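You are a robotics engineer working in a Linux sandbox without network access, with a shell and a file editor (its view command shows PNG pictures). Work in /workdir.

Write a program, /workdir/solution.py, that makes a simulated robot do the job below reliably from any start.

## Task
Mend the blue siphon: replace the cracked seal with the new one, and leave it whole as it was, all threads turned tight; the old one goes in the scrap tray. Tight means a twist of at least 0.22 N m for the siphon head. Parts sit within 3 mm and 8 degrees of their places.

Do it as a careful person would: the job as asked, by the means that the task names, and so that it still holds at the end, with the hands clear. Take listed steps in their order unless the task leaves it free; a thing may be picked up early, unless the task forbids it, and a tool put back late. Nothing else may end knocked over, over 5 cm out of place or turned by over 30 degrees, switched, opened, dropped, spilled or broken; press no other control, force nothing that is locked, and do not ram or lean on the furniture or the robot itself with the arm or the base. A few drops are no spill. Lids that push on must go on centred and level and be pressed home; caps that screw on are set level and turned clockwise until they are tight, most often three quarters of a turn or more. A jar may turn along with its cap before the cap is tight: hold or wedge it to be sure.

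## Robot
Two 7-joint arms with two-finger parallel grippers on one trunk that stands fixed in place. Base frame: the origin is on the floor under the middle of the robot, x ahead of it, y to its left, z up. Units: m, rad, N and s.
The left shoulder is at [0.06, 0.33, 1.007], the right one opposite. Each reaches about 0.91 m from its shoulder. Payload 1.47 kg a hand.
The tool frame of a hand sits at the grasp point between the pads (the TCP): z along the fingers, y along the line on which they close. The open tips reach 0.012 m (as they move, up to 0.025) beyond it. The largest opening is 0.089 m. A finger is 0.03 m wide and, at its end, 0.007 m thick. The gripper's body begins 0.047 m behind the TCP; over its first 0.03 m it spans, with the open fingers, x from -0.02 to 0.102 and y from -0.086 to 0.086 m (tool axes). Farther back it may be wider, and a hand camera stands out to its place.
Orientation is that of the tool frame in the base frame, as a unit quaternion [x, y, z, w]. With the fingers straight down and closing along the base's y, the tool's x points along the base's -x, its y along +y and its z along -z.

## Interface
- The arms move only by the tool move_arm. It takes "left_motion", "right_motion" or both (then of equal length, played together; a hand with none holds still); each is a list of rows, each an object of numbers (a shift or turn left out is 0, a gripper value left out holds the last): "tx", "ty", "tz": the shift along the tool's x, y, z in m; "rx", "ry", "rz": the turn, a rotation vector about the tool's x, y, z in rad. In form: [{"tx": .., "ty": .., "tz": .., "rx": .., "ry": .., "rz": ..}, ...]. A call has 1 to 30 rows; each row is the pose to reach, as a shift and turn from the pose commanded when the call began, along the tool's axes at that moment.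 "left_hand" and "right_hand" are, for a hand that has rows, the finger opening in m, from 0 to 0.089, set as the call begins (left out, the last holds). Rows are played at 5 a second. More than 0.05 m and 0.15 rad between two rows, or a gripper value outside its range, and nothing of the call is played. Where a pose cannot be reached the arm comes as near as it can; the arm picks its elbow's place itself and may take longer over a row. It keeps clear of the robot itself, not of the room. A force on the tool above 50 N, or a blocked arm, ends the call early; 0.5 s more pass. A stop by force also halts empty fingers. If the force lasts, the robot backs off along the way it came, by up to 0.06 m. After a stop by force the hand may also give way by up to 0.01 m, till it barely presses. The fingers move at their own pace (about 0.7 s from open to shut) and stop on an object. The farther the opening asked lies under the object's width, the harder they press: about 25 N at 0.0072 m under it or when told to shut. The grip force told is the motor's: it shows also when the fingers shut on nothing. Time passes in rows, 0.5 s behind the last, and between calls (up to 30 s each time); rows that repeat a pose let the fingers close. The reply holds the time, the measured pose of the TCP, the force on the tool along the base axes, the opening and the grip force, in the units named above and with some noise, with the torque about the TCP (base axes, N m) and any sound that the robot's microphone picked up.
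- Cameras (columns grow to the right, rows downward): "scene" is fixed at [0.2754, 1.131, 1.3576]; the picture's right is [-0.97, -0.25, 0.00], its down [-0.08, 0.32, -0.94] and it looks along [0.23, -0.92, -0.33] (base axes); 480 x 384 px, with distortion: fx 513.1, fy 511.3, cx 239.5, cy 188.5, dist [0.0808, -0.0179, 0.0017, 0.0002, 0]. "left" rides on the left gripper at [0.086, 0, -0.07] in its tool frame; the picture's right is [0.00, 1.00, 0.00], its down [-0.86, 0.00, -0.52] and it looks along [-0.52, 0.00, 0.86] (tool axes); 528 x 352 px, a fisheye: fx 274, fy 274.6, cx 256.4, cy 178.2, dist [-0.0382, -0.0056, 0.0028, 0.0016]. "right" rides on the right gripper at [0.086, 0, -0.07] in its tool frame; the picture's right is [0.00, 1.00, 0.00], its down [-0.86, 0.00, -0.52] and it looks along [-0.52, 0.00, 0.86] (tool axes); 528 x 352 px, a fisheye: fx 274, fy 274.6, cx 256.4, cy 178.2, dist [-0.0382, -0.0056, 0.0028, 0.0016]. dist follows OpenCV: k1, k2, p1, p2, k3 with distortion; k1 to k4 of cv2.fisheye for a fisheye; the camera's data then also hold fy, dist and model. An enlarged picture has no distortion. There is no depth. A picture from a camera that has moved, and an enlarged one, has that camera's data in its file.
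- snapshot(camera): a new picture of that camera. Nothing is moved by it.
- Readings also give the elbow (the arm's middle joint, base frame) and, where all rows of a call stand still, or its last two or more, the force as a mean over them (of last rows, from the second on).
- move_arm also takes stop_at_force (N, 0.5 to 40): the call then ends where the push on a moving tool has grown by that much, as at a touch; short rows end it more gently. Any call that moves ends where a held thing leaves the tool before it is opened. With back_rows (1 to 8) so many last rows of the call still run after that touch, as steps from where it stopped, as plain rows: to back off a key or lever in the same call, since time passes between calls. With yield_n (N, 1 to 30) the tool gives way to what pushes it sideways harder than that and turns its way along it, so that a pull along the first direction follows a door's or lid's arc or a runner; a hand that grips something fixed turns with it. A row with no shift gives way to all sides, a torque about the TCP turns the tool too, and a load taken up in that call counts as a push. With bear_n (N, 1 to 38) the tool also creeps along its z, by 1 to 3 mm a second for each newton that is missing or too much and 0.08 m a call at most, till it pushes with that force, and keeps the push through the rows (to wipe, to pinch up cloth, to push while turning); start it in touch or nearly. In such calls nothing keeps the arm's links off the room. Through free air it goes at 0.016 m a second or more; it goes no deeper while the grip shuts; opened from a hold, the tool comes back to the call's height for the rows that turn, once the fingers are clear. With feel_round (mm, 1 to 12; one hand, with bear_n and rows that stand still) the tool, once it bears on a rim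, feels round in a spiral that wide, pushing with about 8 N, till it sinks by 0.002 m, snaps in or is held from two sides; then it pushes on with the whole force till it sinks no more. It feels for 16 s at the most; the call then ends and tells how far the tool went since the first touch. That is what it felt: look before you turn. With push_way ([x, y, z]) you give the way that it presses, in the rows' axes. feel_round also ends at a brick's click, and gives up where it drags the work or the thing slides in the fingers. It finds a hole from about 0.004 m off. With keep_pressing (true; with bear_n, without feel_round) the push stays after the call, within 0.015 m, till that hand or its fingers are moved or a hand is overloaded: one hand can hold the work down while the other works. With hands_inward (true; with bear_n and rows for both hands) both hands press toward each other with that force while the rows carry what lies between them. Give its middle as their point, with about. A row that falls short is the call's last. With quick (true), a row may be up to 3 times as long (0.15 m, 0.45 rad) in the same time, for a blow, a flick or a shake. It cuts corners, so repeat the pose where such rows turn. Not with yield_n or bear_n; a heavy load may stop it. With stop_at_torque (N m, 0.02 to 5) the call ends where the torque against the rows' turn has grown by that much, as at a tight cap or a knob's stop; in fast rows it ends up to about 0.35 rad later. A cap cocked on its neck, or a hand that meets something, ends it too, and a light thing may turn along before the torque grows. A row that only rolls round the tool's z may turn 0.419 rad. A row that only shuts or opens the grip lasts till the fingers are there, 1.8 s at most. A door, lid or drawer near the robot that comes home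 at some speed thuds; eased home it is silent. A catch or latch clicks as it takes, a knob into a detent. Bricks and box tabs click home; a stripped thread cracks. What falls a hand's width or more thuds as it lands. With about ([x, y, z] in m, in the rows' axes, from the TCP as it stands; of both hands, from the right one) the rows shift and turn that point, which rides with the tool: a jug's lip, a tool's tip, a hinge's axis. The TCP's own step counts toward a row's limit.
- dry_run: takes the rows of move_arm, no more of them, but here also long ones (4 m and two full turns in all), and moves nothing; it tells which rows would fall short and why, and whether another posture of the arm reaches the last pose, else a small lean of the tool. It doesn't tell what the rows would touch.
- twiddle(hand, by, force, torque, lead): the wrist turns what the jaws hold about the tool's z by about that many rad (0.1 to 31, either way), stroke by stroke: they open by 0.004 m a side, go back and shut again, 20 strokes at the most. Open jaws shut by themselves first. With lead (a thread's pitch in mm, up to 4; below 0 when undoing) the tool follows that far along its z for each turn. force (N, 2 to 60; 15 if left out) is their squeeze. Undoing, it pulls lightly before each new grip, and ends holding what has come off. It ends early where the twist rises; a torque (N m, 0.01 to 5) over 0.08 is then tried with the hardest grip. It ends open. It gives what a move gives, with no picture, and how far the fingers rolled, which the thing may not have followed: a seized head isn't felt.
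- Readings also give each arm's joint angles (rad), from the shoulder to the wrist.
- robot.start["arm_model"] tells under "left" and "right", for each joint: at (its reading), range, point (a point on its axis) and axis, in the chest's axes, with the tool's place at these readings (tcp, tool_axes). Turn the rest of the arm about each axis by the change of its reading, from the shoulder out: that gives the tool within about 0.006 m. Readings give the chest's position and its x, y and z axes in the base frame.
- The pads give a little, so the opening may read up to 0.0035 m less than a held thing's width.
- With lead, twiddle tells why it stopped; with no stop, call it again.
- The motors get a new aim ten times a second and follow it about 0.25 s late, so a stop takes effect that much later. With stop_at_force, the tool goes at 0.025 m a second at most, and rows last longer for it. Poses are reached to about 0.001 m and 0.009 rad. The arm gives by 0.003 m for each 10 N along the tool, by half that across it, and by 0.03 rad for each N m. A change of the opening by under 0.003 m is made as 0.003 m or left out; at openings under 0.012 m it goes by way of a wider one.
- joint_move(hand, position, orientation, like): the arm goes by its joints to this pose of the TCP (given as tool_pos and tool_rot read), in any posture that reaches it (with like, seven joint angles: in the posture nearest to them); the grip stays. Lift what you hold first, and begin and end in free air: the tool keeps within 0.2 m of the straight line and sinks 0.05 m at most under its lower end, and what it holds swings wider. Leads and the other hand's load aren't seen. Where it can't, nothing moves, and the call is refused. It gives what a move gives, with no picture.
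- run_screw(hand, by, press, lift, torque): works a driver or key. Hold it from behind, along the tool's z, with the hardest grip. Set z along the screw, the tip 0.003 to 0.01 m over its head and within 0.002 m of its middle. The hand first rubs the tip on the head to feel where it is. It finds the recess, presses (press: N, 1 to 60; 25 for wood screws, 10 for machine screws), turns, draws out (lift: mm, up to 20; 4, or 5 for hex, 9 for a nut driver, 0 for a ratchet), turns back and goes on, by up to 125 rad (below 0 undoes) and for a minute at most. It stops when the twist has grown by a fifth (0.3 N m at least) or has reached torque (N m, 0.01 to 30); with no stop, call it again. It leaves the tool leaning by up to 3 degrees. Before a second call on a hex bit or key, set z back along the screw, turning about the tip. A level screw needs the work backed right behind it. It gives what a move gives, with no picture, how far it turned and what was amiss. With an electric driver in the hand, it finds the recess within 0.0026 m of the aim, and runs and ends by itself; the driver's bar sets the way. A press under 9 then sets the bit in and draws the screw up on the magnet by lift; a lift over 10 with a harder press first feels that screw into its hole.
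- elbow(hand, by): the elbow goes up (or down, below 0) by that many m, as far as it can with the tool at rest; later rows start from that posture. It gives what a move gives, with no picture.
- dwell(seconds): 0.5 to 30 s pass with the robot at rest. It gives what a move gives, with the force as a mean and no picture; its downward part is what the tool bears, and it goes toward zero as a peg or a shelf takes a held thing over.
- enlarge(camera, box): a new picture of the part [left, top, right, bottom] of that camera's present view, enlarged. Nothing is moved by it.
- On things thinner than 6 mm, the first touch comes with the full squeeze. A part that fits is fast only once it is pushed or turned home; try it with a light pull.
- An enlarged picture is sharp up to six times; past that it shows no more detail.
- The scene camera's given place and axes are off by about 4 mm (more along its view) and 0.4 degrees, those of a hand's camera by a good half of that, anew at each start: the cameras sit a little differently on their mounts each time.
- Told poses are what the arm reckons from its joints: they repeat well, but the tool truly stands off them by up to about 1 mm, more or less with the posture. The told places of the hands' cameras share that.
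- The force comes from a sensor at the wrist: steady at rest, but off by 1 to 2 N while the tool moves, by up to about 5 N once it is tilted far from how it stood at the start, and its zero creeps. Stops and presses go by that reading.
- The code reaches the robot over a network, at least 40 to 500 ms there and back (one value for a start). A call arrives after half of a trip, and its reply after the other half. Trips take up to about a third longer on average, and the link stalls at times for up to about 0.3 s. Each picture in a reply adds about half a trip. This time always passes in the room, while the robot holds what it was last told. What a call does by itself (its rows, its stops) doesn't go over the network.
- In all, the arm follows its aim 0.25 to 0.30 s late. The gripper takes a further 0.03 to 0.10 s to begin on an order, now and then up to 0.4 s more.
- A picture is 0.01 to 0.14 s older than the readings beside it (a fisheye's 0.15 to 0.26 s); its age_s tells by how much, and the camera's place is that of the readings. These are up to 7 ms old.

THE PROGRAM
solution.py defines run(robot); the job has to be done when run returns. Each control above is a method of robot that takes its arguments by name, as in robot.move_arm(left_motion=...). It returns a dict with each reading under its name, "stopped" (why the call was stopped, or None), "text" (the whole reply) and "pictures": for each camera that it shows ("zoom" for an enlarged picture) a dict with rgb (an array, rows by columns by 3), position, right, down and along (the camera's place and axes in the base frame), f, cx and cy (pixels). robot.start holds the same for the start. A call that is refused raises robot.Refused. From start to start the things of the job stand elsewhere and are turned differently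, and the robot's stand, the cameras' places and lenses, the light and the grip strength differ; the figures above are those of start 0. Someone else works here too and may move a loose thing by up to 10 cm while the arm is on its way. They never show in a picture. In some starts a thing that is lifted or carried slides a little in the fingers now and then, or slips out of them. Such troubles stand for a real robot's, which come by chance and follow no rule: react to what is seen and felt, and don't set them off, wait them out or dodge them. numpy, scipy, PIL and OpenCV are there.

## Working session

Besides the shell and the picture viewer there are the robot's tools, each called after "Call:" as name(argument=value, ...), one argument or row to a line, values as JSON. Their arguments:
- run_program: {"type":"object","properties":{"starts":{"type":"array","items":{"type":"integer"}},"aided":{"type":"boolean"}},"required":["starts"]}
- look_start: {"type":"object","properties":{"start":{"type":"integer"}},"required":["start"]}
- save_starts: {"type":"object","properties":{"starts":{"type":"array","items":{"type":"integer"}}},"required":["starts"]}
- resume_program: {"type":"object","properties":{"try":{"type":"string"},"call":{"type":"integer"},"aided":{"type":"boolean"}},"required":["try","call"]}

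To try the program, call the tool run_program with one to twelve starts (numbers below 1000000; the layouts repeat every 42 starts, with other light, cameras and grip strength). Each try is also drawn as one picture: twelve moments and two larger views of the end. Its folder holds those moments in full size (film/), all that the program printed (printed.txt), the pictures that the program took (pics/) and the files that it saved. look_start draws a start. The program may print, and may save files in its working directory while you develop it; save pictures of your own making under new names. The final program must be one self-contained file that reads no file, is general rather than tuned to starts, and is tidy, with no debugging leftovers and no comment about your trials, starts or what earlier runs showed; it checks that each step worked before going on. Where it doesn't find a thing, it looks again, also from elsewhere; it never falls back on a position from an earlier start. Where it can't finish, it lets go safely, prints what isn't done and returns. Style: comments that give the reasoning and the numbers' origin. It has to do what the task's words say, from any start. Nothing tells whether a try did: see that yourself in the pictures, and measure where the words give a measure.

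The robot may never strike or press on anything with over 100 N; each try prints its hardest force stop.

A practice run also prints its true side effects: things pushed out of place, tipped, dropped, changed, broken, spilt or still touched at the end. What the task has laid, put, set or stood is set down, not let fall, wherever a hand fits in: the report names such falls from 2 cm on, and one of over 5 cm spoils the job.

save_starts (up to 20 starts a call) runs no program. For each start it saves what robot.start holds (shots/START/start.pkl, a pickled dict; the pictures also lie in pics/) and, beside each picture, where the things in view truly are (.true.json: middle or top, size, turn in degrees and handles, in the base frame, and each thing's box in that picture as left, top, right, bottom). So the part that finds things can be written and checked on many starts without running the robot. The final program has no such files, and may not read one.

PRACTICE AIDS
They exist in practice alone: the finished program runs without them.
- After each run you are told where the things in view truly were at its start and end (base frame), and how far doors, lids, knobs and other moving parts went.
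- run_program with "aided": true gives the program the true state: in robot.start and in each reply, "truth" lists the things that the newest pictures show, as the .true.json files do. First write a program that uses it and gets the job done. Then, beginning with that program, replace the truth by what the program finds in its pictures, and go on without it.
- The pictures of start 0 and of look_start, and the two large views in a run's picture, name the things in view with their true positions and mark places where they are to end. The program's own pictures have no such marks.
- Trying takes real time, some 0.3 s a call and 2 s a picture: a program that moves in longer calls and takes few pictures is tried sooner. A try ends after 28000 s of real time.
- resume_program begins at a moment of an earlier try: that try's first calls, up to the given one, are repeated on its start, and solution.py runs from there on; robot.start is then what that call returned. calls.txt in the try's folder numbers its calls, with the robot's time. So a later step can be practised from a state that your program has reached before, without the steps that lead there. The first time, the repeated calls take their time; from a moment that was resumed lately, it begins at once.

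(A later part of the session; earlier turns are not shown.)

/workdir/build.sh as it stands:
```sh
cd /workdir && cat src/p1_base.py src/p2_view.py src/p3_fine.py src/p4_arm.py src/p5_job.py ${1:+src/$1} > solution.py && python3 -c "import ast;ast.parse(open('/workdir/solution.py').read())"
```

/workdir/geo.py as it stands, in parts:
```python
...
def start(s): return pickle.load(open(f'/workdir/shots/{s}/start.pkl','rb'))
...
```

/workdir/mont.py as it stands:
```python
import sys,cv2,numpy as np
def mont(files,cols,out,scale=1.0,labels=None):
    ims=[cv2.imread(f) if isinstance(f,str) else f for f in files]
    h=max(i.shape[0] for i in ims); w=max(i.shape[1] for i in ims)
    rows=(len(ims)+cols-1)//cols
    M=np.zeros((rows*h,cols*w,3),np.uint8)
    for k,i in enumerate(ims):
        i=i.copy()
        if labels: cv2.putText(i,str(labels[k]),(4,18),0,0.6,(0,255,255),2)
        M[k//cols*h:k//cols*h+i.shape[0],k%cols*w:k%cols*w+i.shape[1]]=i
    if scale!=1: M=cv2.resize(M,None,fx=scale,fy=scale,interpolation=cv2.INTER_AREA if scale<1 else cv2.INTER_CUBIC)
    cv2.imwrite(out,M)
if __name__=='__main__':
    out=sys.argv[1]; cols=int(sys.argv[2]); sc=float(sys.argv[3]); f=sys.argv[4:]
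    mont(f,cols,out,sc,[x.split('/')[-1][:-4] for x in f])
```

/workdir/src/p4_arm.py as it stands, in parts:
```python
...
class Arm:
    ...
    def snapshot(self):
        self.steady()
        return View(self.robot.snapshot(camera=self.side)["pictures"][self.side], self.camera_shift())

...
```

```bash
cd /workdir; awk '$1>=235' runs/043_start60/moves.txt | sed -e 's/q\[.*el\[[^]]*\]//' | cut -c1-230
```

```text
235 t426.3 l n4 [0.6467, 0.0236, 0.8852] yaw -72.6 tilt -90.0 F[-0.5, 0.9, -1.6] T[-0.23, -0.11, 0.03] w0.0756 0.1   []
236 t427.2 r n1 [0.6675, -0.1222, 1.0051] yaw -94.7 tilt -0.3 F[0.1, -0.1, -0.5] T[-0.01, 0.02, 0.01] w0.0489 16.2   []
239 t430.7 l n1 [0.6516, 0.0036, 0.8839] yaw -72.6 tilt -90.0 F[-0.5, 1.1, -1.3] T[-0.21, -0.09, 0.03] w0.0756 0.0   []
240 t435.2 l n15 [0.6726, -0.0648, 0.8851] yaw -73.1 tilt -90.0 F[-0.7, 1.4, -1.7] T[-0.26, -0.11, 0.04] w0.0753 0.0   []
241 t437.1 l n4 [0.6731, -0.0645, 0.8855] yaw -73.1 tilt -90.0 F[0.8, 1.7, -1.3] T[-0.29, -0.07, 0.03] w0.042 26.7   []
242 t438.1 r n1 [0.6677, -0.1221, 1.006] yaw -94.7 tilt -0.2 F[0.1, 0.2, -0.5] T[-0.05, 0.01, 0.01] w0.0489 16.5   []
245 t440.8 r n1 [0.6667, -0.122, 1.0186] yaw -94.6 tilt 0.2 F[0.2, 0.5, -1.2] T[-0.09, 0.03, 0.01] w0.0489 16.8   []
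246 t442.1 r n3 [0.6727, -0.066, 1.0214] yaw -94.6 tilt 0.2 F[0.3, -0.2, -0.3] T[0.02, 0.04, 0.01] w0.0489 16.8   []
247 t444.4 r n8 [0.6729, -0.067, 0.9805] yaw -94.6 tilt 0.2 F[0.0, 0.0, -0.1] T[-0.02, -0.01, 0.01] w0.0489 16.0   []
248 t446.3 r n5 [0.6734, -0.0668, 0.966] yaw -94.1 tilt -0.2 F[0.1, 0.3, -0.5] T[-0.06, 0.01, 0.02] w0.0489 16.5   []
249 t450.0 r n23 [0.6728, -0.0666, 0.9554] yaw -94.8 tilt -0.2 F[0.7, 1.0, 1.1] T[-0.19, 0.05, 0.04] w0.0489 16.7  stopped in row 15 (right hand): the force on the tool changed by as much as was asked; the commanded pose now lies 
250 t451.5 r n4 [0.6729, -0.0665, 0.9555] yaw -94.8 tilt -0.2 F[0.5, 0.6, 0.5] T[0.04, 0.03, 0.01] w0.0489 27.2   []
251 t455.2 r n15 [0.6724, -0.0667, 0.9546] yaw 146.5 tilt -0.2 F[1.2, 1.9, 0.4] T[-0.02, 0.01, 0.0] w0.0489 27.3   []
252 t458.8 r n14 [0.6729, -0.0668, 0.9538] yaw 35.6 tilt -0.4 F[1.0, 1.2, -0.4] T[-0.13, -0.21, 0.06] w0.0489 26.9   []
253 t460.7 r n4 [0.6723, -0.0667, 0.9535] yaw 35.6 tilt -0.3 F[0.1, 0.0, 0.5] T[-0.01, 0.01, 0.02] w0.0765 0.1   []
254 t462.2 r n3 [0.6719, -0.0676, 1.0138] yaw 35.5 tilt -0.3 F[-0.4, 0.4, 0.2] T[-0.07, -0.06, 0.01] w0.0765 0.1   []
257 t465.1 r n1 [0.6731, -0.0669, 1.0124] yaw 35.5 tilt -0.2 F[0.0, 0.2, 0.3] T[-0.06, -0.01, 0.01] w0.0765 0.0   []
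258 t468.4 r n12 [0.6717, -0.0663, 1.0128] yaw 129.8 tilt 0.2 F[0.0, 0.3, 0.6] T[-0.05, -0.01, 0.01] w0.0765 0.1   []
259 t471.4 r n11 [0.673, -0.066, 1.0123] yaw -143.8 tilt 0.1 F[-0.1, 0.1, 0.6] T[-0.04, -0.01, 0.02] w0.0765 0.1   []
260 t473.7 r n8 [0.673, -0.0663, 0.972] yaw -143.9 tilt -0.0 F[-0.4, -0.1, 0.1] T[0.0, -0.08, 0.02] w0.0765 0.0   []
261 t475.4 r n5 [0.6727, -0.0667, 0.9531] yaw -143.9 tilt 0.1 F[0.3, 0.7, 0.6] T[-0.12, 0.02, 0.01] w0.0765 0.1   []
262 t477.4 r n4 [0.6726, -0.0663, 0.9534] yaw -143.9 tilt 0.1 F[-1.2, 0.9, 1.7] T[-0.02, 0.0, 0.02] w0.0489 25.3   []
263 t480.5 r n12 [0.6724, -0.0659, 0.9526] yaw 122.0 tilt -0.3 F[-0.8, 2.1, 2.8] T[0.06, -0.02, 0.01] w0.0489 25.0   []
264 t483.6 r n11 [0.6729, -0.0665, 0.9522] yaw 35.2 tilt -0.3 F[2.0, 2.1, 2.5] T[0.02, -0.05, 0.06] w0.0489 25.4   []
265 t485.5 r n4 [0.6723, -0.0668, 0.9504] yaw 35.1 tilt 0.1 F[-0.1, 0.1, 0.0] T[-0.04, -0.02, 0.02] w0.0765 0.0   []
266 t487.2 r n4 [0.673, -0.0672, 1.0104] yaw 35.2 tilt 0.1 F[-0.3, 0.0, 0.0] T[-0.03, -0.05, 0.01] w0.0765 0.1   []
269 t490.2 r n1 [0.6727, -0.0665, 1.0104] yaw 35.2 tilt 0.2 F[-0.4, 0.0, 0.1] T[-0.01, -0.08, 0.02] w0.0765 0.0   []
270 t493.3 r n12 [0.6725, -0.0668, 1.0108] yaw 128.7 tilt -0.1 F[-0.2, 0.2, 0.3] T[-0.06, -0.03, 0.01] w0.0765 0.1   []
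271 t496.2 r n11 [0.6725, -0.0667, 1.0105] yaw -145.6 tilt 0.1 F[0.2, 0.2, 0.0] T[-0.06, 0.02, 0.01] w0.0765 0.1   []
272 t498.8 r n9 [0.6727, -0.0669, 0.9709] yaw -145.7 tilt 0.1 F[-0.3, -0.1, 0.3] T[0.0, -0.05, 0.02] w0.0765 0.0   []
273 t500.5 r n5 [0.6723, -0.0659, 0.9512] yaw -145.7 tilt 0.0 F[-0.1, 0.5, 0.0] T[-0.09, -0.02, 0.02] w0.0765 0.0   []
274 t502.4 r n4 [0.6724, -0.066, 0.9517] yaw -145.7 tilt 0.0 F[-0.2, 0.5, 1.5] T[-0.07, -0.03, 0.02] w0.0489 28.1   []
275 t505.6 r n12 [0.6726, -0.0661, 0.9511] yaw 121.0 tilt -0.3 F[-1.0, 2.2, 2.9] T[-0.03, 0.02, 0.06] w0.0489 27.6   []
276 t508.6 r n11 [0.6732, -0.0662, 0.9504] yaw 35.0 tilt -0.1 F[1.1, 2.5, 3.0] T[0.04, -0.05, 0.06] w0.0489 28.0   []
277 t511.2 r n4 [0.6731, -0.0661, 0.9505] yaw 34.8 tilt -0.1 F[-0.2, 0.1, 0.0] T[-0.03, -0.03, 0.01] w0.0765 0.1   []
278 t512.9 r n4 [0.6728, -0.0669, 1.0104] yaw 35.3 tilt -0.1 F[-0.1, 0.0, 0.5] T[-0.02, -0.01, 0.01] w0.0765 0.0   []
281 t515.9 r n1 [0.673, -0.0668, 1.0084] yaw 35.3 tilt -0.1 F[-0.3, -0.3, 0.0] T[0.01, -0.06, 0.01] w0.0765 0.1   []
282 t519.2 r n12 [0.6727, -0.0657, 1.0101] yaw 129.3 tilt 0.1 F[0.0, 0.4, 0.2] T[-0.07, -0.01, 0.01] w0.0765 0.1   []
283 t522.3 r n11 [0.6726, -0.0654, 1.0099] yaw -144.3 tilt 0.1 F[-0.1, 0.2, 0.0] T[-0.04, -0.02, 0.01] w0.0765 0.0   []
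284 t524.6 r n8 [0.6721, -0.067, 0.9689] yaw -144.4 tilt -0.0 F[-0.3, 0.3, 0.1] T[-0.06, -0.04, 0.01] w0.0765 0.1   []
285 t526.3 r n5 [0.6727, -0.0668, 0.949] yaw -144.4 tilt -0.0 F[-0.4, 0.2, 0.1] T[-0.03, -0.05, 0.01] w0.0765 0.0   []
286 t528.2 r n4 [0.6722, -0.0663, 0.9503] yaw -144.3 tilt 0.1 F[-1.8, 1.4, 2.7] T[0.08, -0.05, 0.04] w0.0489 25.0   []
287 t531.3 r n12 [0.6732, -0.0658, 0.9496] yaw 121.4 tilt -0.4 F[-2.7, 2.2, 2.3] T[0.1, -0.05, 0.03] w0.0489 25.6   []
288 t534.3 r n11 [0.6735, -0.0658, 0.9491] yaw 34.9 tilt 0.1 F[1.5, 2.4, 2.1] T[0.15, -0.01, 0.05] w0.0489 25.0   []
289 t536.2 r n4 [0.673, -0.0668, 0.9478] yaw 34.9 tilt 0.1 F[-0.2, 0.4, -0.6] T[-0.07, -0.03, 0.01] w0.0765 0.2   []
290 t537.5 r n3 [0.6729, -0.066, 1.0077] yaw 34.9 tilt 0.1 F[-0.1, 0.1, 0.4] T[-0.04, 0.01, 0.01] w0.0765 0.1   []
293 t540.5 r n1 [0.673, -0.0669, 1.0081] yaw 35.4 tilt 0.0 F[-0.1, 0.3, 0.2] T[-0.05, -0.01, 0.01] w0.0765 0.1   []
294 t543.6 r n12 [0.6727, -0.0668, 1.0085] yaw 128.7 tilt 0.0 F[-0.4, 0.5, 0.1] T[-0.09, -0.06, 0.02] w0.0765 0.0   []
295 t546.5 r n11 [0.6731, -0.0672, 1.0084] yaw -146.2 tilt 0.1 F[-0.4, 0.0, 0.1] T[-0.02, -0.06, 0.02] w0.0765 0.1   []
296 t549.0 r n9 [0.6723, -0.066, 0.9678] yaw -146.2 tilt -0.0 F[-0.3, 0.5, 0.4] T[-0.09, -0.03, 0.03] w0.0765 0.0   []
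297 t550.7 r n5 [0.6731, -0.0674, 0.9473] yaw -146.2 tilt -0.0 F[0.0, 0.2, 0.2] T[-0.05, 0.0, 0.02] w0.0765 0.1   []
298 t552.6 r n4 [0.6731, -0.0663, 0.9491] yaw -146.2 tilt 0.1 F[-1.6, 2.1, 2.7] T[0.09, 0.01, 0.05] w0.0489 27.4   []
299 t555.8 r n12 [0.6724, -0.0661, 0.9481] yaw 120.7 tilt -0.2 F[0.7, 1.8, 2.1] T[-0.03, -0.01, 0.02] w0.0489 27.8   []
300 t558.7 r n11 [0.6728, -0.0662, 0.9474] yaw 35.3 tilt -0.1 F[1.8, 2.2, 2.8] T[-0.15, 0.03, 0.06] w0.0489 28.2   []
301 t560.6 r n4 [0.6726, -0.0665, 0.9468] yaw 35.3 tilt -0.1 F[-0.2, 0.3, 0.0] T[-0.07, -0.04, 0.01] w0.0765 0.1   []
302 t561.9 r n3 [0.6731, -0.0668, 1.0062] yaw 35.3 tilt -0.0 F[-0.2, 0.3, 0.1] T[-0.06, -0.03, 0.01] w0.0759 0.0   []
305 t565.0 r n1 [0.6731, -0.0667, 1.0066] yaw 35.3 tilt -0.1 F[-0.1, 0.2, 0.4] T[-0.05, -0.02, 0.01] w0.0765 0.2   []
306 t568.1 r n12 [0.6725, -0.0662, 1.0066] yaw 130.1 tilt 0.4 F[0.2, 0.2, -0.2] T[-0.05, 0.03, 0.01] w0.0765 0.0   []
307 t571.0 r n11 [0.6724, -0.0655, 1.0066] yaw -143.7 tilt -0.1 F[-0.3, 0.5, -0.2] T[-0.07, -0.06, 0.02] w0.0759 0.0   []
308 t573.5 r n9 [0.6728, -0.0665, 0.9665] yaw -143.6 tilt -0.1 F[0.1, 0.2, 0.4] T[-0.05, 0.02, 0.02] w0.0765 0.0   []
309 t575.2 r n5 [0.6726, -0.0667, 0.9467] yaw -143.6 tilt -0.1 F[-0.3, 0.4, -0.1] T[-0.08, -0.05, 0.01] w0.0765 0.1   []
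310 t577.1 r n4 [0.6723, -0.0665, 0.9472] yaw -143.6 tilt -0.0 F[-1.6, 1.5, 2.4] T[0.03, -0.02, 0.06] w0.0489 25.4   []
311 t579.8 r n10 [0.6727, -0.0662, 0.9468] yaw 136.3 tilt -0.2 F[-1.6, 2.7, 2.7] T[-0.02, 0.04, 0.05] w0.0489 25.5   []
312 t586.1 r n23 [0.6728, -0.0658, 0.9464] yaw 92.6 tilt 0.0 F[0.2, 2.5, 1.4] T[-0.05, -0.03, -0.08] w0.0489 25.2  stopped in row 21 (right hand): the torque grew by the amount asked; the commanded pose is now the measured one []
313 t588.1 r n4 [0.6728, -0.0657, 0.9464] yaw 93.1 tilt 0.0 F[0.0, 0.5, 0.3] T[-0.09, 0.0, 0.02] w0.0765 0.1   []
314 t589.5 r n3 [0.6732, -0.0659, 1.0066] yaw 93.1 tilt 0.0 F[-0.3, 0.3, 0.3] T[-0.06, -0.03, 0.02] w0.0765 0.0   []
317 t593.4 l n4 [0.6726, -0.0647, 0.8857] yaw -73.7 tilt -90.0 F[-0.3, 1.0, -1.6] T[-0.25, -0.11, 0.0] w0.0753 0.1   []
318 t595.1 l n5 [0.6472, 0.0227, 0.8849] yaw -73.6 tilt -90.0 F[-0.5, 1.0, -1.5] T[-0.23, -0.1, 0.01] w0.0753 0.1   []
319 t596.8 l n4 [0.6145, 0.1276, 0.9654] yaw -73.2 tilt -90.0 F[-0.6, 1.2, -1.6] T[-0.26, -0.11, 0.04] w0.0753 0.0   []
320 t600.2 l n13 [0.3109, 0.4013, 1.1499] yaw -55.0 tilt -0.4 F[0.1, 0.2, -0.4] T[-0.04, 0.02, -0.02] w0.0753 0.1   []
321 t603.6 r n13 [0.3097, -0.4006, 1.1502] yaw 55.2 tilt -0.3 F[0.3, 0.5, 0.0] T[-0.08, 0.04, 0.01] w0.0765 0.0   []
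```

```bash
cd /workdir; cat runs/043_start60/printed.txt | cut -c1-400; echo; tail -5 runs/043_start60/calls.txt | cut -c1-300; ls runs/043_start60/film; cat mkresume.py
```

```text
The siphon is mended.

317 593.4 s move_arm
318 595.1 s move_arm
319 596.8 s move_arm
320 600.2 s move_arm
321 603.6 s move_arm
00_0s.png
01_22s.png
02_47s.png
03_87s.png
04_113s.png
05_146s.png
06_185s.png
07_233s.png
08_291s.png
09_403s.png
10_499s.png
11_604s.png
# usage: mkresume.py RUN CALL [steps] [python snippet run before the steps]
import sys,base64,subprocess
run,call=sys.argv[1:3]; n=int(sys.argv[3]) if len(sys.argv)>3 else 24; pre=sys.argv[4] if len(sys.argv)>4 else 'pass'
subprocess.run('sh build.sh hooks.py',shell=True,check=True)
b=base64.b64encode(open(f'runs/{run}/state_{call}.pkl','rb').read()).decode()
open('solution.py','a').write(f'''
import base64
def run(robot):
    j = restore(robot, pickle.loads(base64.b64decode("{b}")))
    try:
        {pre}
        for _ in range({n}):
            try: j.step()
            except Dropped: j.recover()
            if j.tight: break
    except Exception as e:
        print("FAILED", repr(e)); j.robot.say(traceback.format_exc())
    print(j.undone_steps(), j.robot.n)
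''')
```

View /workdir/runs/043_start60/film.png

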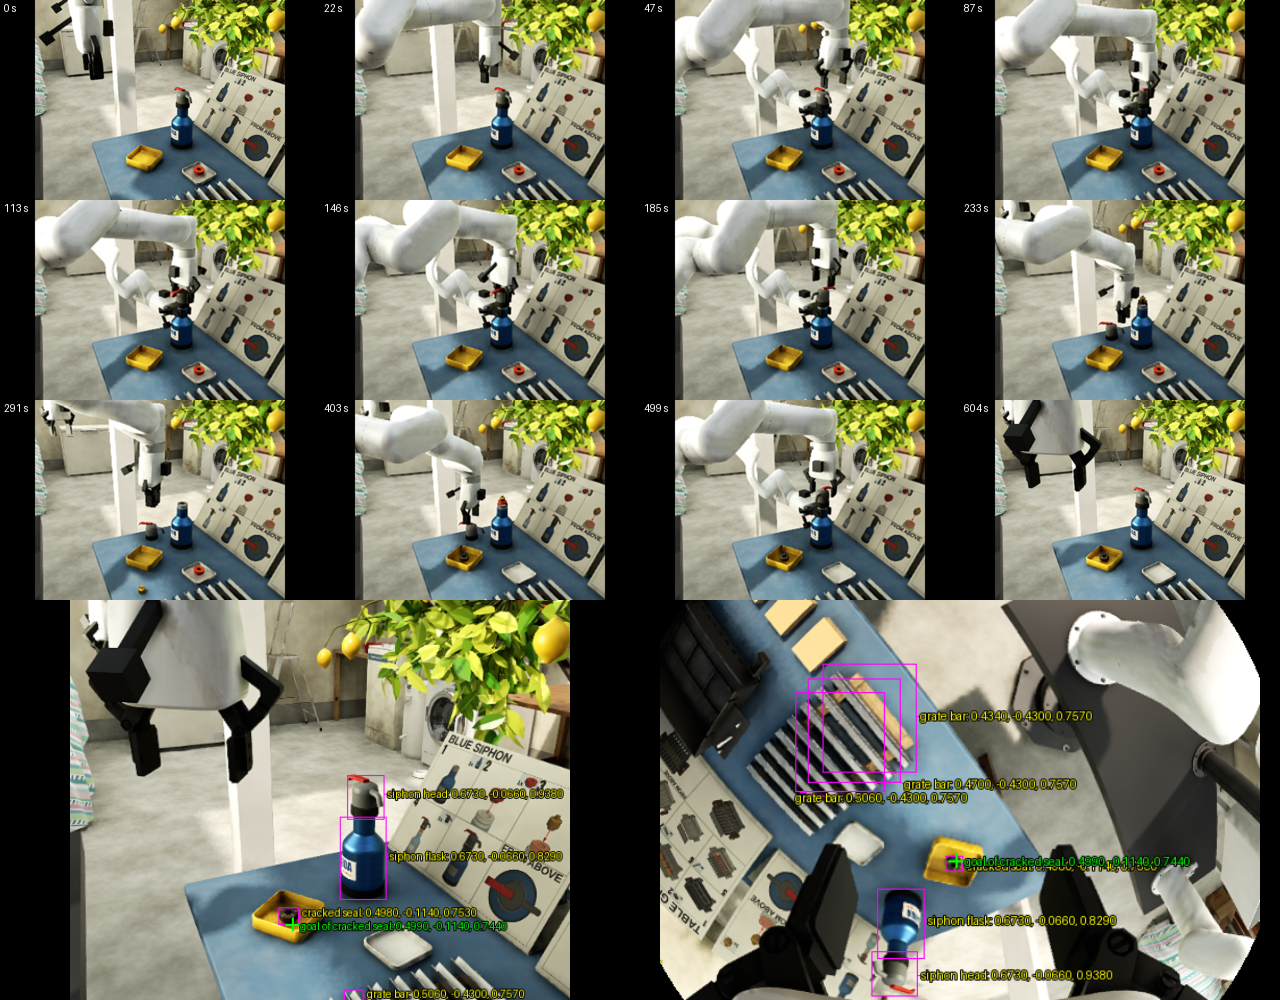

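```bash
cd /workdir; cat > solution.py <<'EOF'
def run(robot):
    for t in robot.start.get("truth", []):
        if "seal" in t["name"] or "valve" in t["name"] or "siphon" in t["name"]: print("start", t)
    for c in ("scene", "left", "right"):
        r = robot.snapshot(camera=c)
        for t in r.get("truth", []):
            if "new seal" in t["name"] or "valve" in t["name"]: print(c, t)
EOF
```

```text
(no output)
```

Call:
resume_program(
  try="043_start60",
  call=321,
  aided=true,
)

```text
start 60: the program ran to its end; ended at 605 s after 3 calls; force stops 0; side effects: none; picture: runs/044_start60/film.png
truly, at the start (base frame, m): siphon flask middle [0.675, -0.065, 0.829], turned -88.0 degrees; new seal middle [0.636, -0.255, 0.753], turned -79.0 degrees; siphon head middle [0.675, -0.066, 0.938], turned -88.0 degrees; scrap top [0.499, -0.114, 0.744], turned 128.0 degrees; scrap tray middle [0.499, -0.114, 0.754], turned 128.0 degrees; grate bar middle [0.434, -0.43, 0.757], turned 0.0 degrees; grate bar middle [0.47, -0.43, 0.757], turned 0.0 degrees
truly, at the end (base frame, m): siphon flask middle [0.673, -0.066, 0.829], turned -88.0 degrees; siphon head middle [0.673, -0.066, 0.938], turned -88.0 degrees; cracked seal middle [0.498, -0.114, 0.753], turned -86.0 degrees; scrap top [0.499, -0.114, 0.744], turned 128.0 degrees; grate bar middle [0.434, -0.43, 0.757], turned 0.0 degrees; grate bar middle [0.47, -0.43, 0.757], turned 0.0 degrees; grate bar middle [0.506, -0.43, 0.757], turned 0.0 degrees
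start {'name': 'siphon flask', 'centre': [0.673, -0.066, 0.829], 'size': [0.088, 0.088, 0.178], 'yaw': -88.0, 'tilt': 0, 'foot_top_z': [0.74, 0.918]}
start {'name': 'new seal', 'centre': [0.676, -0.07, 0.929], 'size': [0.034, 0.034, 0.018], 'yaw': -104.0, 'tilt': 56, 'foot_top_z': [0.905, 0.953]}
start {'name': 'siphon head', 'centre': [0.673, -0.066, 0.938], 'size': [0.117, 0.052, 0.07], 'yaw': -88.0, 'tilt': 0, 'foot_top_z': [0.903, 0.973]}
scene {'name': 'new seal', 'centre': [0.676, -0.07, 0.929], 'size': [0.034, 0.034, 0.018], 'yaw': -104.0, 'tilt': 56, 'foot_top_z': [0.905, 0.953]}
left {'name': 'new seal', 'centre': [0.676, -0.07, 0.929], 'size': [0.034, 0.034, 0.018], 'yaw': -104.0, 'tilt': 56, 'foot_top_z': [0.905, 0.953]}
```

```bash
cd /workdir; ls runs/043_start60/pics/*zoom.png | tail -12; ls runs/043_start64/pics/*zoom.png | tail -10; python mont.py /tmp/a.png 4 0.6 $(ls runs/043_start60/pics/*zoom.png | tail -8) $(ls runs/043_start64/pics/*zoom.png | tail -8)
```

```text
runs/043_start60/pics/255_zoom.png
runs/043_start60/pics/260_zoom.png
runs/043_start60/pics/264_zoom.png
runs/043_start60/pics/273_zoom.png
runs/043_start60/pics/279_zoom.png
runs/043_start60/pics/285_zoom.png
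runs/043_start60/pics/298_zoom.png
runs/043_start60/pics/311_zoom.png
runs/043_start60/pics/324_zoom.png
runs/043_start60/pics/337_zoom.png
runs/043_start60/pics/350_zoom.png
runs/043_start60/pics/363_zoom.png
runs/043_start64/pics/288_zoom.png
runs/043_start64/pics/293_zoom.png
runs/043_start64/pics/300_zoom.png
runs/043_start64/pics/313_zoom.png
runs/043_start64/pics/326_zoom.png
runs/043_start64/pics/339_zoom.png
runs/043_start64/pics/351_zoom.png
runs/043_start64/pics/364_zoom.png
runs/043_start64/pics/377_zoom.png
runs/043_start64/pics/390_zoom.png
```

View /tmp/a.png

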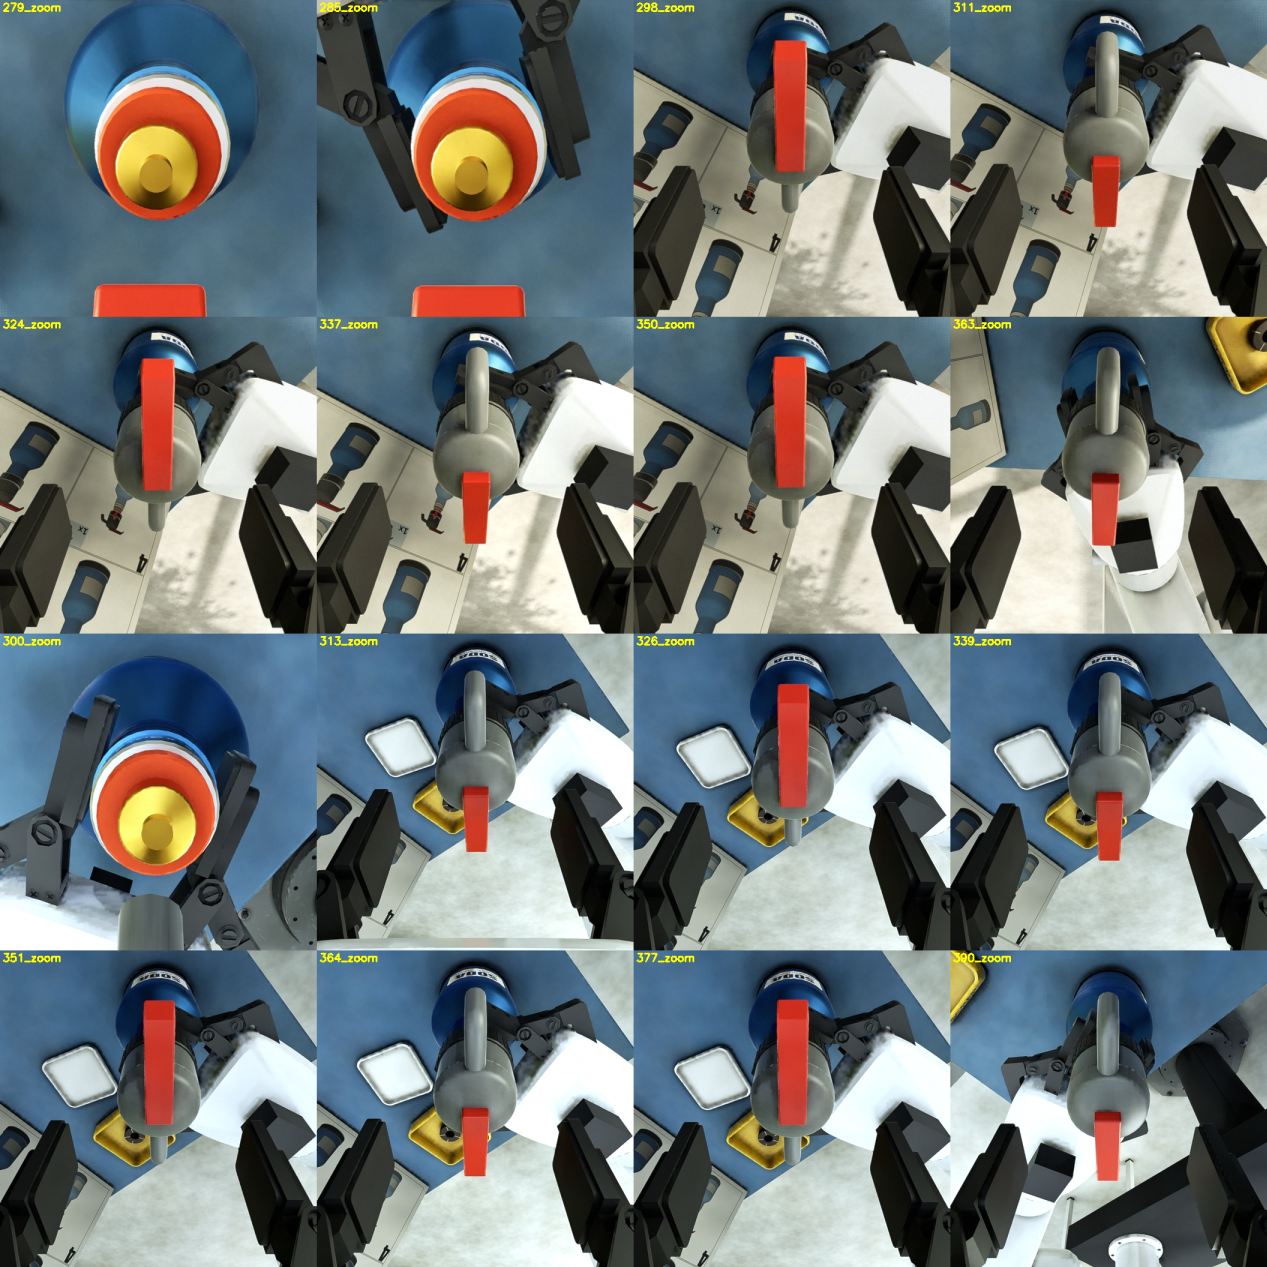

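```bash
cd /workdir; cat > probe.py <<'EOF'
def run(robot):
    seen = {}
    for rep in [robot.start] + [robot.snapshot(camera=c) for c in ("scene", "left", "right")]:
        for t in rep.get("truth", []):
            if "new seal" in t["name"] or "valve" in t["name"] or "head" in t["name"]: seen[t["name"]] = (t["centre"], t["yaw"], t["tilt"])
    print(seen)
EOF
cp probe.py solution.py
```

```text
(no output)
```

Call:
resume_program(
  try="043_start60",
  call=250,
  aided=true,
)

```text
start 60: the program ran to its end; ended at 452 s after 3 calls; force stops 0; side effects: ss bottle is still touched; ss head is still touched; picture: runs/045_start60/film.png
truly, at the start (base frame, m): siphon flask middle [0.675, -0.065, 0.829], turned -88.0 degrees; new seal middle [0.636, -0.255, 0.753], turned -79.0 degrees; siphon head middle [0.675, -0.066, 0.938], turned -88.0 degrees; scrap top [0.499, -0.114, 0.744], turned 128.0 degrees; scrap tray middle [0.499, -0.114, 0.754], turned 128.0 degrees; grate bar middle [0.434, -0.43, 0.757], turned 0.0 degrees; grate bar middle [0.47, -0.43, 0.757], turned 0.0 degrees
truly, at the end (base frame, m): siphon flask middle [0.673, -0.066, 0.829], turned -88.0 degrees; siphon head middle [0.673, -0.067, 0.947], turned -95.0 degrees; cracked seal middle [0.498, -0.114, 0.753], turned -86.0 degrees; scrap top [0.499, -0.114, 0.744], turned 128.0 degrees; scrap tray middle [0.499, -0.114, 0.754], turned 128.0 degrees; spares dish middle [0.636, -0.255, 0.746], turned -79.0 degrees; siphon leaflet middle [0.912, -0.139, 0.873], turned -89.0 degrees; grate bar middle [0.686, -0.43, 0.757], turned 0.0 degrees; grate bar middle [0.65, -0.43, 0.757], turned 0.0 degrees; grate bar middle [0.614, -0.43, 0.757], turned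 0.0 degrees; grate bar middle [0.578, -0.43, 0.757], turned 0.0 degrees; ripe lemon middle [0.96, -0.17, 1.212], turned -90.0 degrees; bar rest middle [0.56, -0.43, 0.746], turned -90.0 degrees; grate bar middle [0.542, -0.43, 0.757], turned 0.0 degrees; grate bar middle [0.506, -0.43, 0.757], turned 0.0 degrees; grate bar middle [0.47, -0.43, 0.757], turned 0.0 degrees
{'new seal': ([0.676, -0.07, 0.929], -84.0, 51), 'siphon head': ([0.673, -0.067, 0.947], -95.0, 0)}
```

Call:
resume_program(
  try="043_start60",
  call=290,
  aided=true,
)

```text
start 60: the program ran to its end; ended at 538 s after 3 calls; force stops 0; side effects: ss bottle is still touched; picture: runs/046_start60/film.png
truly, at the start (base frame, m): siphon flask middle [0.675, -0.065, 0.829], turned -88.0 degrees; new seal middle [0.636, -0.255, 0.753], turned -79.0 degrees; siphon head middle [0.675, -0.066, 0.938], turned -88.0 degrees; scrap top [0.499, -0.114, 0.744], turned 128.0 degrees; scrap tray middle [0.499, -0.114, 0.754], turned 128.0 degrees; grate bar middle [0.434, -0.43, 0.757], turned 0.0 degrees; grate bar middle [0.47, -0.43, 0.757], turned 0.0 degrees
truly, at the end (base frame, m): siphon flask middle [0.673, -0.066, 0.829], turned -88.0 degrees; siphon head middle [0.673, -0.066, 0.941], turned -146.0 degrees; cracked seal middle [0.498, -0.114, 0.753], turned -86.0 degrees; scrap top [0.499, -0.114, 0.744], turned 128.0 degrees; scrap tray middle [0.499, -0.114, 0.754], turned 128.0 degrees; spares dish middle [0.636, -0.255, 0.746], turned -79.0 degrees; siphon leaflet middle [0.912, -0.139, 0.873], turned -89.0 degrees; ripe lemon middle [0.96, -0.17, 1.212], turned -90.0 degrees; grate bar middle [0.686, -0.43, 0.757], turned 0.0 degrees; grate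 bar middle [0.65, -0.43, 0.757], turned 0.0 degrees; grate bar middle [0.614, -0.43, 0.757], turned 0.0 degrees; grate bar middle [0.578, -0.43, 0.757], turned 0.0 degrees; bar rest middle [0.56, -0.43, 0.746], turned -90.0 degrees; grate bar middle [0.542, -0.43, 0.757], turned 0.0 degrees; grate bar middle [0.506, -0.43, 0.757], turned 0.0 degrees; grate bar middle [0.47, -0.43, 0.757], turned 0.0 degrees
{'siphon head': ([0.673, -0.066, 0.941], -146.0, 0)}
```

Call:
resume_program(
  try="043_start60",
  call=311,
  aided=true,
)

```text
start 60: the program ran to its end; ended at 581 s after 3 calls; force stops 0; side effects: ss bottle is still touched; ss head is still touched; picture: runs/047_start60/film.png
truly, at the start (base frame, m): siphon flask middle [0.675, -0.065, 0.829], turned -88.0 degrees; new seal middle [0.636, -0.255, 0.753], turned -79.0 degrees; siphon head middle [0.675, -0.066, 0.938], turned -88.0 degrees; scrap top [0.499, -0.114, 0.744], turned 128.0 degrees; scrap tray middle [0.499, -0.114, 0.754], turned 128.0 degrees; grate bar middle [0.434, -0.43, 0.757], turned 0.0 degrees; grate bar middle [0.47, -0.43, 0.757], turned 0.0 degrees
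truly, at the end (base frame, m): siphon flask middle [0.673, -0.066, 0.829], turned -88.0 degrees; siphon head middle [0.674, -0.067, 0.939], turned -44.0 degrees; cracked seal middle [0.498, -0.114, 0.753], turned -86.0 degrees; scrap top [0.499, -0.114, 0.744], turned 128.0 degrees; scrap tray middle [0.499, -0.114, 0.754], turned 128.0 degrees; spares dish middle [0.636, -0.255, 0.746], turned -79.0 degrees; siphon leaflet middle [0.912, -0.139, 0.873], turned -89.0 degrees; grate bar middle [0.686, -0.43, 0.757], turned 0.0 degrees; grate bar middle [0.65, -0.43, 0.757], turned 0.0 degrees; grate bar middle [0.614, -0.43, 0.757], turned 0.0 degrees; grate bar middle [0.578, -0.43, 0.757], turned 0.0 degrees; ripe lemon middle [0.96, -0.17, 1.212], turned -90.0 degrees; bar rest middle [0.56, -0.43, 0.746], turned -90.0 degrees; grate bar middle [0.542, -0.43, 0.757], turned 0.0 degrees; grate bar middle [0.506, -0.43, 0.757], turned 0.0 degrees; grate bar middle [0.47, -0.43, 0.757], turned 0.0 degrees
{'siphon head': ([0.674, -0.067, 0.939], -44.0, 0)}
```

Call:
resume_program(
  try="043_start60",
  call=249,
  aided=true,
)

```text
start 60: the program ran to its end; ended at 451 s after 3 calls; force stops 0; side effects: ss bottle is still touched; ss head is still touched; picture: runs/048_start60/film.png
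truly, at the start (base frame, m): siphon flask middle [0.675, -0.065, 0.829], turned -88.0 degrees; new seal middle [0.636, -0.255, 0.753], turned -79.0 degrees; siphon head middle [0.675, -0.066, 0.938], turned -88.0 degrees; scrap top [0.499, -0.114, 0.744], turned 128.0 degrees; scrap tray middle [0.499, -0.114, 0.754], turned 128.0 degrees; grate bar middle [0.434, -0.43, 0.757], turned 0.0 degrees; grate bar middle [0.47, -0.43, 0.757], turned 0.0 degrees
truly, at the end (base frame, m): siphon flask middle [0.673, -0.066, 0.829], turned -88.0 degrees; siphon head middle [0.673, -0.067, 0.947], turned -95.0 degrees; cracked seal middle [0.498, -0.114, 0.753], turned -86.0 degrees; scrap top [0.499, -0.114, 0.744], turned 128.0 degrees; scrap tray middle [0.499, -0.114, 0.754], turned 128.0 degrees; spares dish middle [0.636, -0.255, 0.746], turned -79.0 degrees; siphon leaflet middle [0.912, -0.139, 0.873], turned -89.0 degrees; grate bar middle [0.686, -0.43, 0.757], turned 0.0 degrees; grate bar middle [0.65, -0.43, 0.757], turned 0.0 degrees; grate bar middle [0.614, -0.43, 0.757], turned 0.0 degrees; grate bar middle [0.578, -0.43, 0.757], turned 0.0 degrees; ripe lemon middle [0.96, -0.17, 1.212], turned -90.0 degrees; bar rest middle [0.56, -0.43, 0.746], turned -90.0 degrees; grate bar middle [0.542, -0.43, 0.757], turned 0.0 degrees; grate bar middle [0.506, -0.43, 0.757], turned 0.0 degrees; grate bar middle [0.47, -0.43, 0.757], turned 0.0 degrees
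{'new seal': ([0.676, -0.07, 0.929], -84.0, 51), 'siphon head': ([0.673, -0.067, 0.947], -95.0, 0)}
```

Call:
resume_program(
  try="043_start60",
  call=248,
  aided=true,
)

```text
start 60: the program ran to its end; ended at 447 s after 3 calls; force stops 0; side effects: ss bottle is still touched; ss head is still touched; picture: runs/049_start60/film.png
truly, at the start (base frame, m): siphon flask middle [0.675, -0.065, 0.829], turned -88.0 degrees; new seal middle [0.636, -0.255, 0.753], turned -79.0 degrees; siphon head middle [0.675, -0.066, 0.938], turned -88.0 degrees; scrap top [0.499, -0.114, 0.744], turned 128.0 degrees; scrap tray middle [0.499, -0.114, 0.754], turned 128.0 degrees; grate bar middle [0.434, -0.43, 0.757], turned 0.0 degrees; grate bar middle [0.47, -0.43, 0.757], turned 0.0 degrees
truly, at the end (base frame, m): siphon flask middle [0.673, -0.066, 0.829], turned -88.0 degrees; new seal middle [0.672, -0.066, 0.92], turned -92.0 degrees; siphon head middle [0.673, -0.067, 0.958], turned -94.0 degrees; cracked seal middle [0.498, -0.114, 0.753], turned -86.0 degrees; scrap top [0.499, -0.114, 0.744], turned 128.0 degrees; scrap tray middle [0.499, -0.114, 0.754], turned 128.0 degrees; spares dish middle [0.636, -0.255, 0.746], turned -79.0 degrees; siphon leaflet middle [0.912, -0.139, 0.873], turned -89.0 degrees; grate bar middle [0.686, -0.43, 0.757], turned 0.0 degrees; grate bar middle [0.65, -0.43, 0.757], turned 0.0 degrees; grate bar middle [0.614, -0.43, 0.757], turned 0.0 degrees; ripe lemon middle [0.96, -0.17, 1.212], turned -90.0 degrees; grate bar middle [0.578, -0.43, 0.757], turned 0.0 degrees; bar rest middle [0.56, -0.43, 0.746], turned -90.0 degrees; grate bar middle [0.542, -0.43, 0.757], turned 0.0 degrees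; grate bar middle [0.506, -0.43, 0.757], turned 0.0 degrees
{'new seal': ([0.672, -0.066, 0.92], -92.0, 0), 'siphon head': ([0.673, -0.067, 0.958], -94.0, 0)}
```

Call:
resume_program(
  try="043_start60",
  call=247,
  aided=true,
)

```text
start 60: the program ran to its end; ended at 445 s after 3 calls; force stops 0; side effects: ss bottle is still touched; ss head is still touched; picture: runs/050_start60/film.png
truly, at the start (base frame, m): siphon flask middle [0.675, -0.065, 0.829], turned -88.0 degrees; new seal middle [0.636, -0.255, 0.753], turned -79.0 degrees; siphon head middle [0.675, -0.066, 0.938], turned -88.0 degrees; scrap top [0.499, -0.114, 0.744], turned 128.0 degrees; scrap tray middle [0.499, -0.114, 0.754], turned 128.0 degrees; grate bar middle [0.434, -0.43, 0.757], turned 0.0 degrees; grate bar middle [0.47, -0.43, 0.757], turned 0.0 degrees
truly, at the end (base frame, m): siphon flask middle [0.673, -0.066, 0.829], turned -88.0 degrees; new seal middle [0.672, -0.066, 0.92], turned -92.0 degrees; siphon head middle [0.673, -0.067, 0.972], turned -94.0 degrees; cracked seal middle [0.498, -0.114, 0.753], turned -86.0 degrees; scrap top [0.499, -0.114, 0.744], turned 128.0 degrees; scrap tray middle [0.499, -0.114, 0.754], turned 128.0 degrees; spares dish middle [0.636, -0.255, 0.746], turned -79.0 degrees; siphon leaflet middle [0.912, -0.139, 0.873], turned -89.0 degrees; ripe lemon middle [0.96, -0.17, 1.212], turned -90.0 degrees; grate bar middle [0.686, -0.43, 0.757], turned 0.0 degrees; grate bar middle [0.65, -0.43, 0.757], turned 0.0 degrees; grate bar middle [0.614, -0.43, 0.757], turned 0.0 degrees; grate bar middle [0.578, -0.43, 0.757], turned 0.0 degrees; bar rest middle [0.56, -0.43, 0.746], turned -90.0 degrees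; grate bar middle [0.542, -0.43, 0.757], turned 0.0 degrees; grate bar middle [0.506, -0.43, 0.757], turned 0.0 degrees
{'new seal': ([0.672, -0.066, 0.92], -92.0, 0), 'siphon head': ([0.673, -0.067, 0.972], -94.0, 0)}
```

```bash
cd /workdir; cat > solution.py <<'EOF'
def probe(robot, cams=("scene", "left", "right")):
    seen = {}
    for rep in [robot.snapshot(camera=c) for c in cams]:
        for t in rep.get("truth", []):
            if "new seal" in t["name"] or "valve" in t["name"] or "head" in t["name"]: seen[t["name"][-5:]] = (t["centre"], t["yaw"], t["tilt"])
    return seen
def run(robot):
    for i in range(12):
        r = robot.move_arm(right_motion=[dict(tz=0.001)])
        print(i, r["right_tool_pos"], r["right_contact_force"], r["left_contact_force"], [k for k in r if "sound" in k], probe(robot))
EOF
```

```text
(no output)
```

Call:
resume_program(
  try="043_start60",
  call=248,
  aided=true,
)

```text
start 60: the program ran to its end; ended at 468 s after 48 calls; force stops 0; side effects: ss bottle is still touched; ss head is still touched; picture: runs/051_start60/film.png
truly, at the start (base frame, m): siphon flask middle [0.675, -0.065, 0.829], turned -88.0 degrees; new seal middle [0.636, -0.255, 0.753], turned -79.0 degrees; siphon head middle [0.675, -0.066, 0.938], turned -88.0 degrees; scrap top [0.499, -0.114, 0.744], turned 128.0 degrees; scrap tray middle [0.499, -0.114, 0.754], turned 128.0 degrees; grate bar middle [0.434, -0.43, 0.757], turned 0.0 degrees; grate bar middle [0.47, -0.43, 0.757], turned 0.0 degrees
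truly, at the end (base frame, m): siphon flask middle [0.673, -0.066, 0.829], turned -88.0 degrees; siphon head middle [0.673, -0.067, 0.947], turned -94.0 degrees; cracked seal middle [0.498, -0.114, 0.753], turned -86.0 degrees; scrap top [0.499, -0.114, 0.744], turned 128.0 degrees; scrap tray middle [0.499, -0.114, 0.754], turned 128.0 degrees; spares dish middle [0.636, -0.255, 0.746], turned -79.0 degrees; siphon leaflet middle [0.912, -0.139, 0.873], turned -89.0 degrees; grate bar middle [0.686, -0.43, 0.757], turned 0.0 degrees; grate bar middle [0.65, -0.43, 0.757], turned 0.0 degrees; grate bar middle [0.614, -0.43, 0.757], turned 0.0 degrees; grate bar middle [0.578, -0.43, 0.757], turned 0.0 degrees; ripe lemon middle [0.96, -0.17, 1.212], turned -90.0 degrees; bar rest middle [0.56, -0.43, 0.746], turned -90.0 degrees; grate bar middle [0.542, -0.43, 0.757], turned 0.0 degrees; grate bar middle [0.506, -0.43, 0.757], turned 0.0 degrees; grate bar middle [0.47, -0.43, 0.757], turned 0.0 degrees
0 [0.6733, -0.067, 0.9642] [0.1, 0.4, -0.3] [0.6, 1.9, -0.9] [] {' seal': ([0.672, -0.066, 0.92], -91.0, 0), ' head': ([0.673, -0.067, 0.956], -94.0, 0)}
1 [0.6733, -0.067, 0.9644] [0.1, 0.4, -0.2] [0.7, 1.9, -0.9] [] {' seal': ([0.672, -0.066, 0.92], -91.0, 0), ' head': ([0.673, -0.067, 0.956], -94.0, 0)}
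2 [0.6734, -0.067, 0.9631] [0.1, 0.4, -0.3] [0.8, 1.9, -0.9] [] {' seal': ([0.672, -0.066, 0.92], -91.0, 0), ' head': ([0.673, -0.067, 0.955], -94.0, 0)}
3 [0.6724, -0.0665, 0.962] [0.2, 0.2, -0.2] [0.6, 1.9, -0.7] [] {' seal': ([0.672, -0.066, 0.92], -91.0, 0), ' head': ([0.672, -0.067, 0.954], -94.0, 0)}
4 [0.6725, -0.0666, 0.9615] [0.0, 0.2, -0.2] [0.8, 1.8, -0.9] [] {' seal': ([0.672, -0.066, 0.92], -91.0, 0), ' head': ([0.672, -0.067, 0.953], -94.0, 0)}
5 [0.6725, -0.0665, 0.9597] [0.1, 0.4, -0.7] [0.7, 1.8, -0.9] [] {' seal': ([0.672, -0.066, 0.92], -91.0, 0), ' head': ([0.673, -0.067, 0.952], -94.0, 0)}
6 [0.6726, -0.0665, 0.9585] [0.0, 0.1, -0.5] [0.7, 1.8, -0.8] [] {' seal': ([0.672, -0.066, 0.92], -91.0, 0), ' head': ([0.673, -0.067, 0.951], -94.0, 0)}
7 [0.6728, -0.0664, 0.9585] [0.2, 0.2, -0.4] [0.6, 1.9, -0.9] [] {' head': ([0.673, -0.067, 0.95], -94.0, 0)}
8 [0.6728, -0.0665, 0.9567] [0.3, 0.6, -0.3] [0.9, 1.7, -0.9] [] {' head': ([0.673, -0.067, 0.949], -94.0, 0)}
9 [0.6727, -0.0665, 0.9554] [0.3, 0.6, -1.3] [-0.2, 2.1, -0.5] [] {' head': ([0.673, -0.067, 0.947], -94.0, 0)}
10 [0.6726, -0.0668, 0.9554] [0.9, 1.3, -1.0] [-0.1, 1.3, -0.6] [] {' head': ([0.673, -0.067, 0.947], -94.0, 0)}
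11 [0.6729, -0.0664, 0.9553] [0.6, 1.1, 2.0] [-0.1, 1.3, -1.1] [] {' head': ([0.673, -0.067, 0.947], -94.0, 0)}
```

```bash
cd /workdir; cat > solution.py <<'EOF'
import numpy as np
from scipy.spatial.transform import Rotation
def probe(robot, cams=("scene", "left")):
    seen = {}
    for rep in [robot.snapshot(camera=c) for c in cams]:
        for t in rep.get("truth", []):
            if "new seal" in t["name"] or "valve" in t["name"]: seen[t["name"][-5:]] = (t["centre"], t["yaw"], t["tilt"])
    return seen
def run(robot):
    for i in range(14):
        r = robot.move_arm(right_motion=[dict(tz=0.001 * k * 22 / 23) for k in range(1, 24)], stop_at_force=3)
        z = r["right_tool_pos"][2]
        a = probe(robot)
        up = 0.967 - z
        r2 = robot.move_arm(right_motion=[dict(tz=-up * k / 6) for k in range(1, 7)])
        b = probe(robot)
        print(i, r["right_tool_pos"], r["right_contact_force"], a, "up", r2["right_tool_pos"][2], r2["right_contact_force"], b)
        if " seal" in b and b[" seal"][2] > 5: break
    robot.move_arm(right_motion=[dict(tz=-0.005 * k) for k in range(1, 16)])
    print(probe(robot))
    robot.enlarge(camera="left", box=[130, 100, 390, 352])
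EOF
```

```text
(no output)
```

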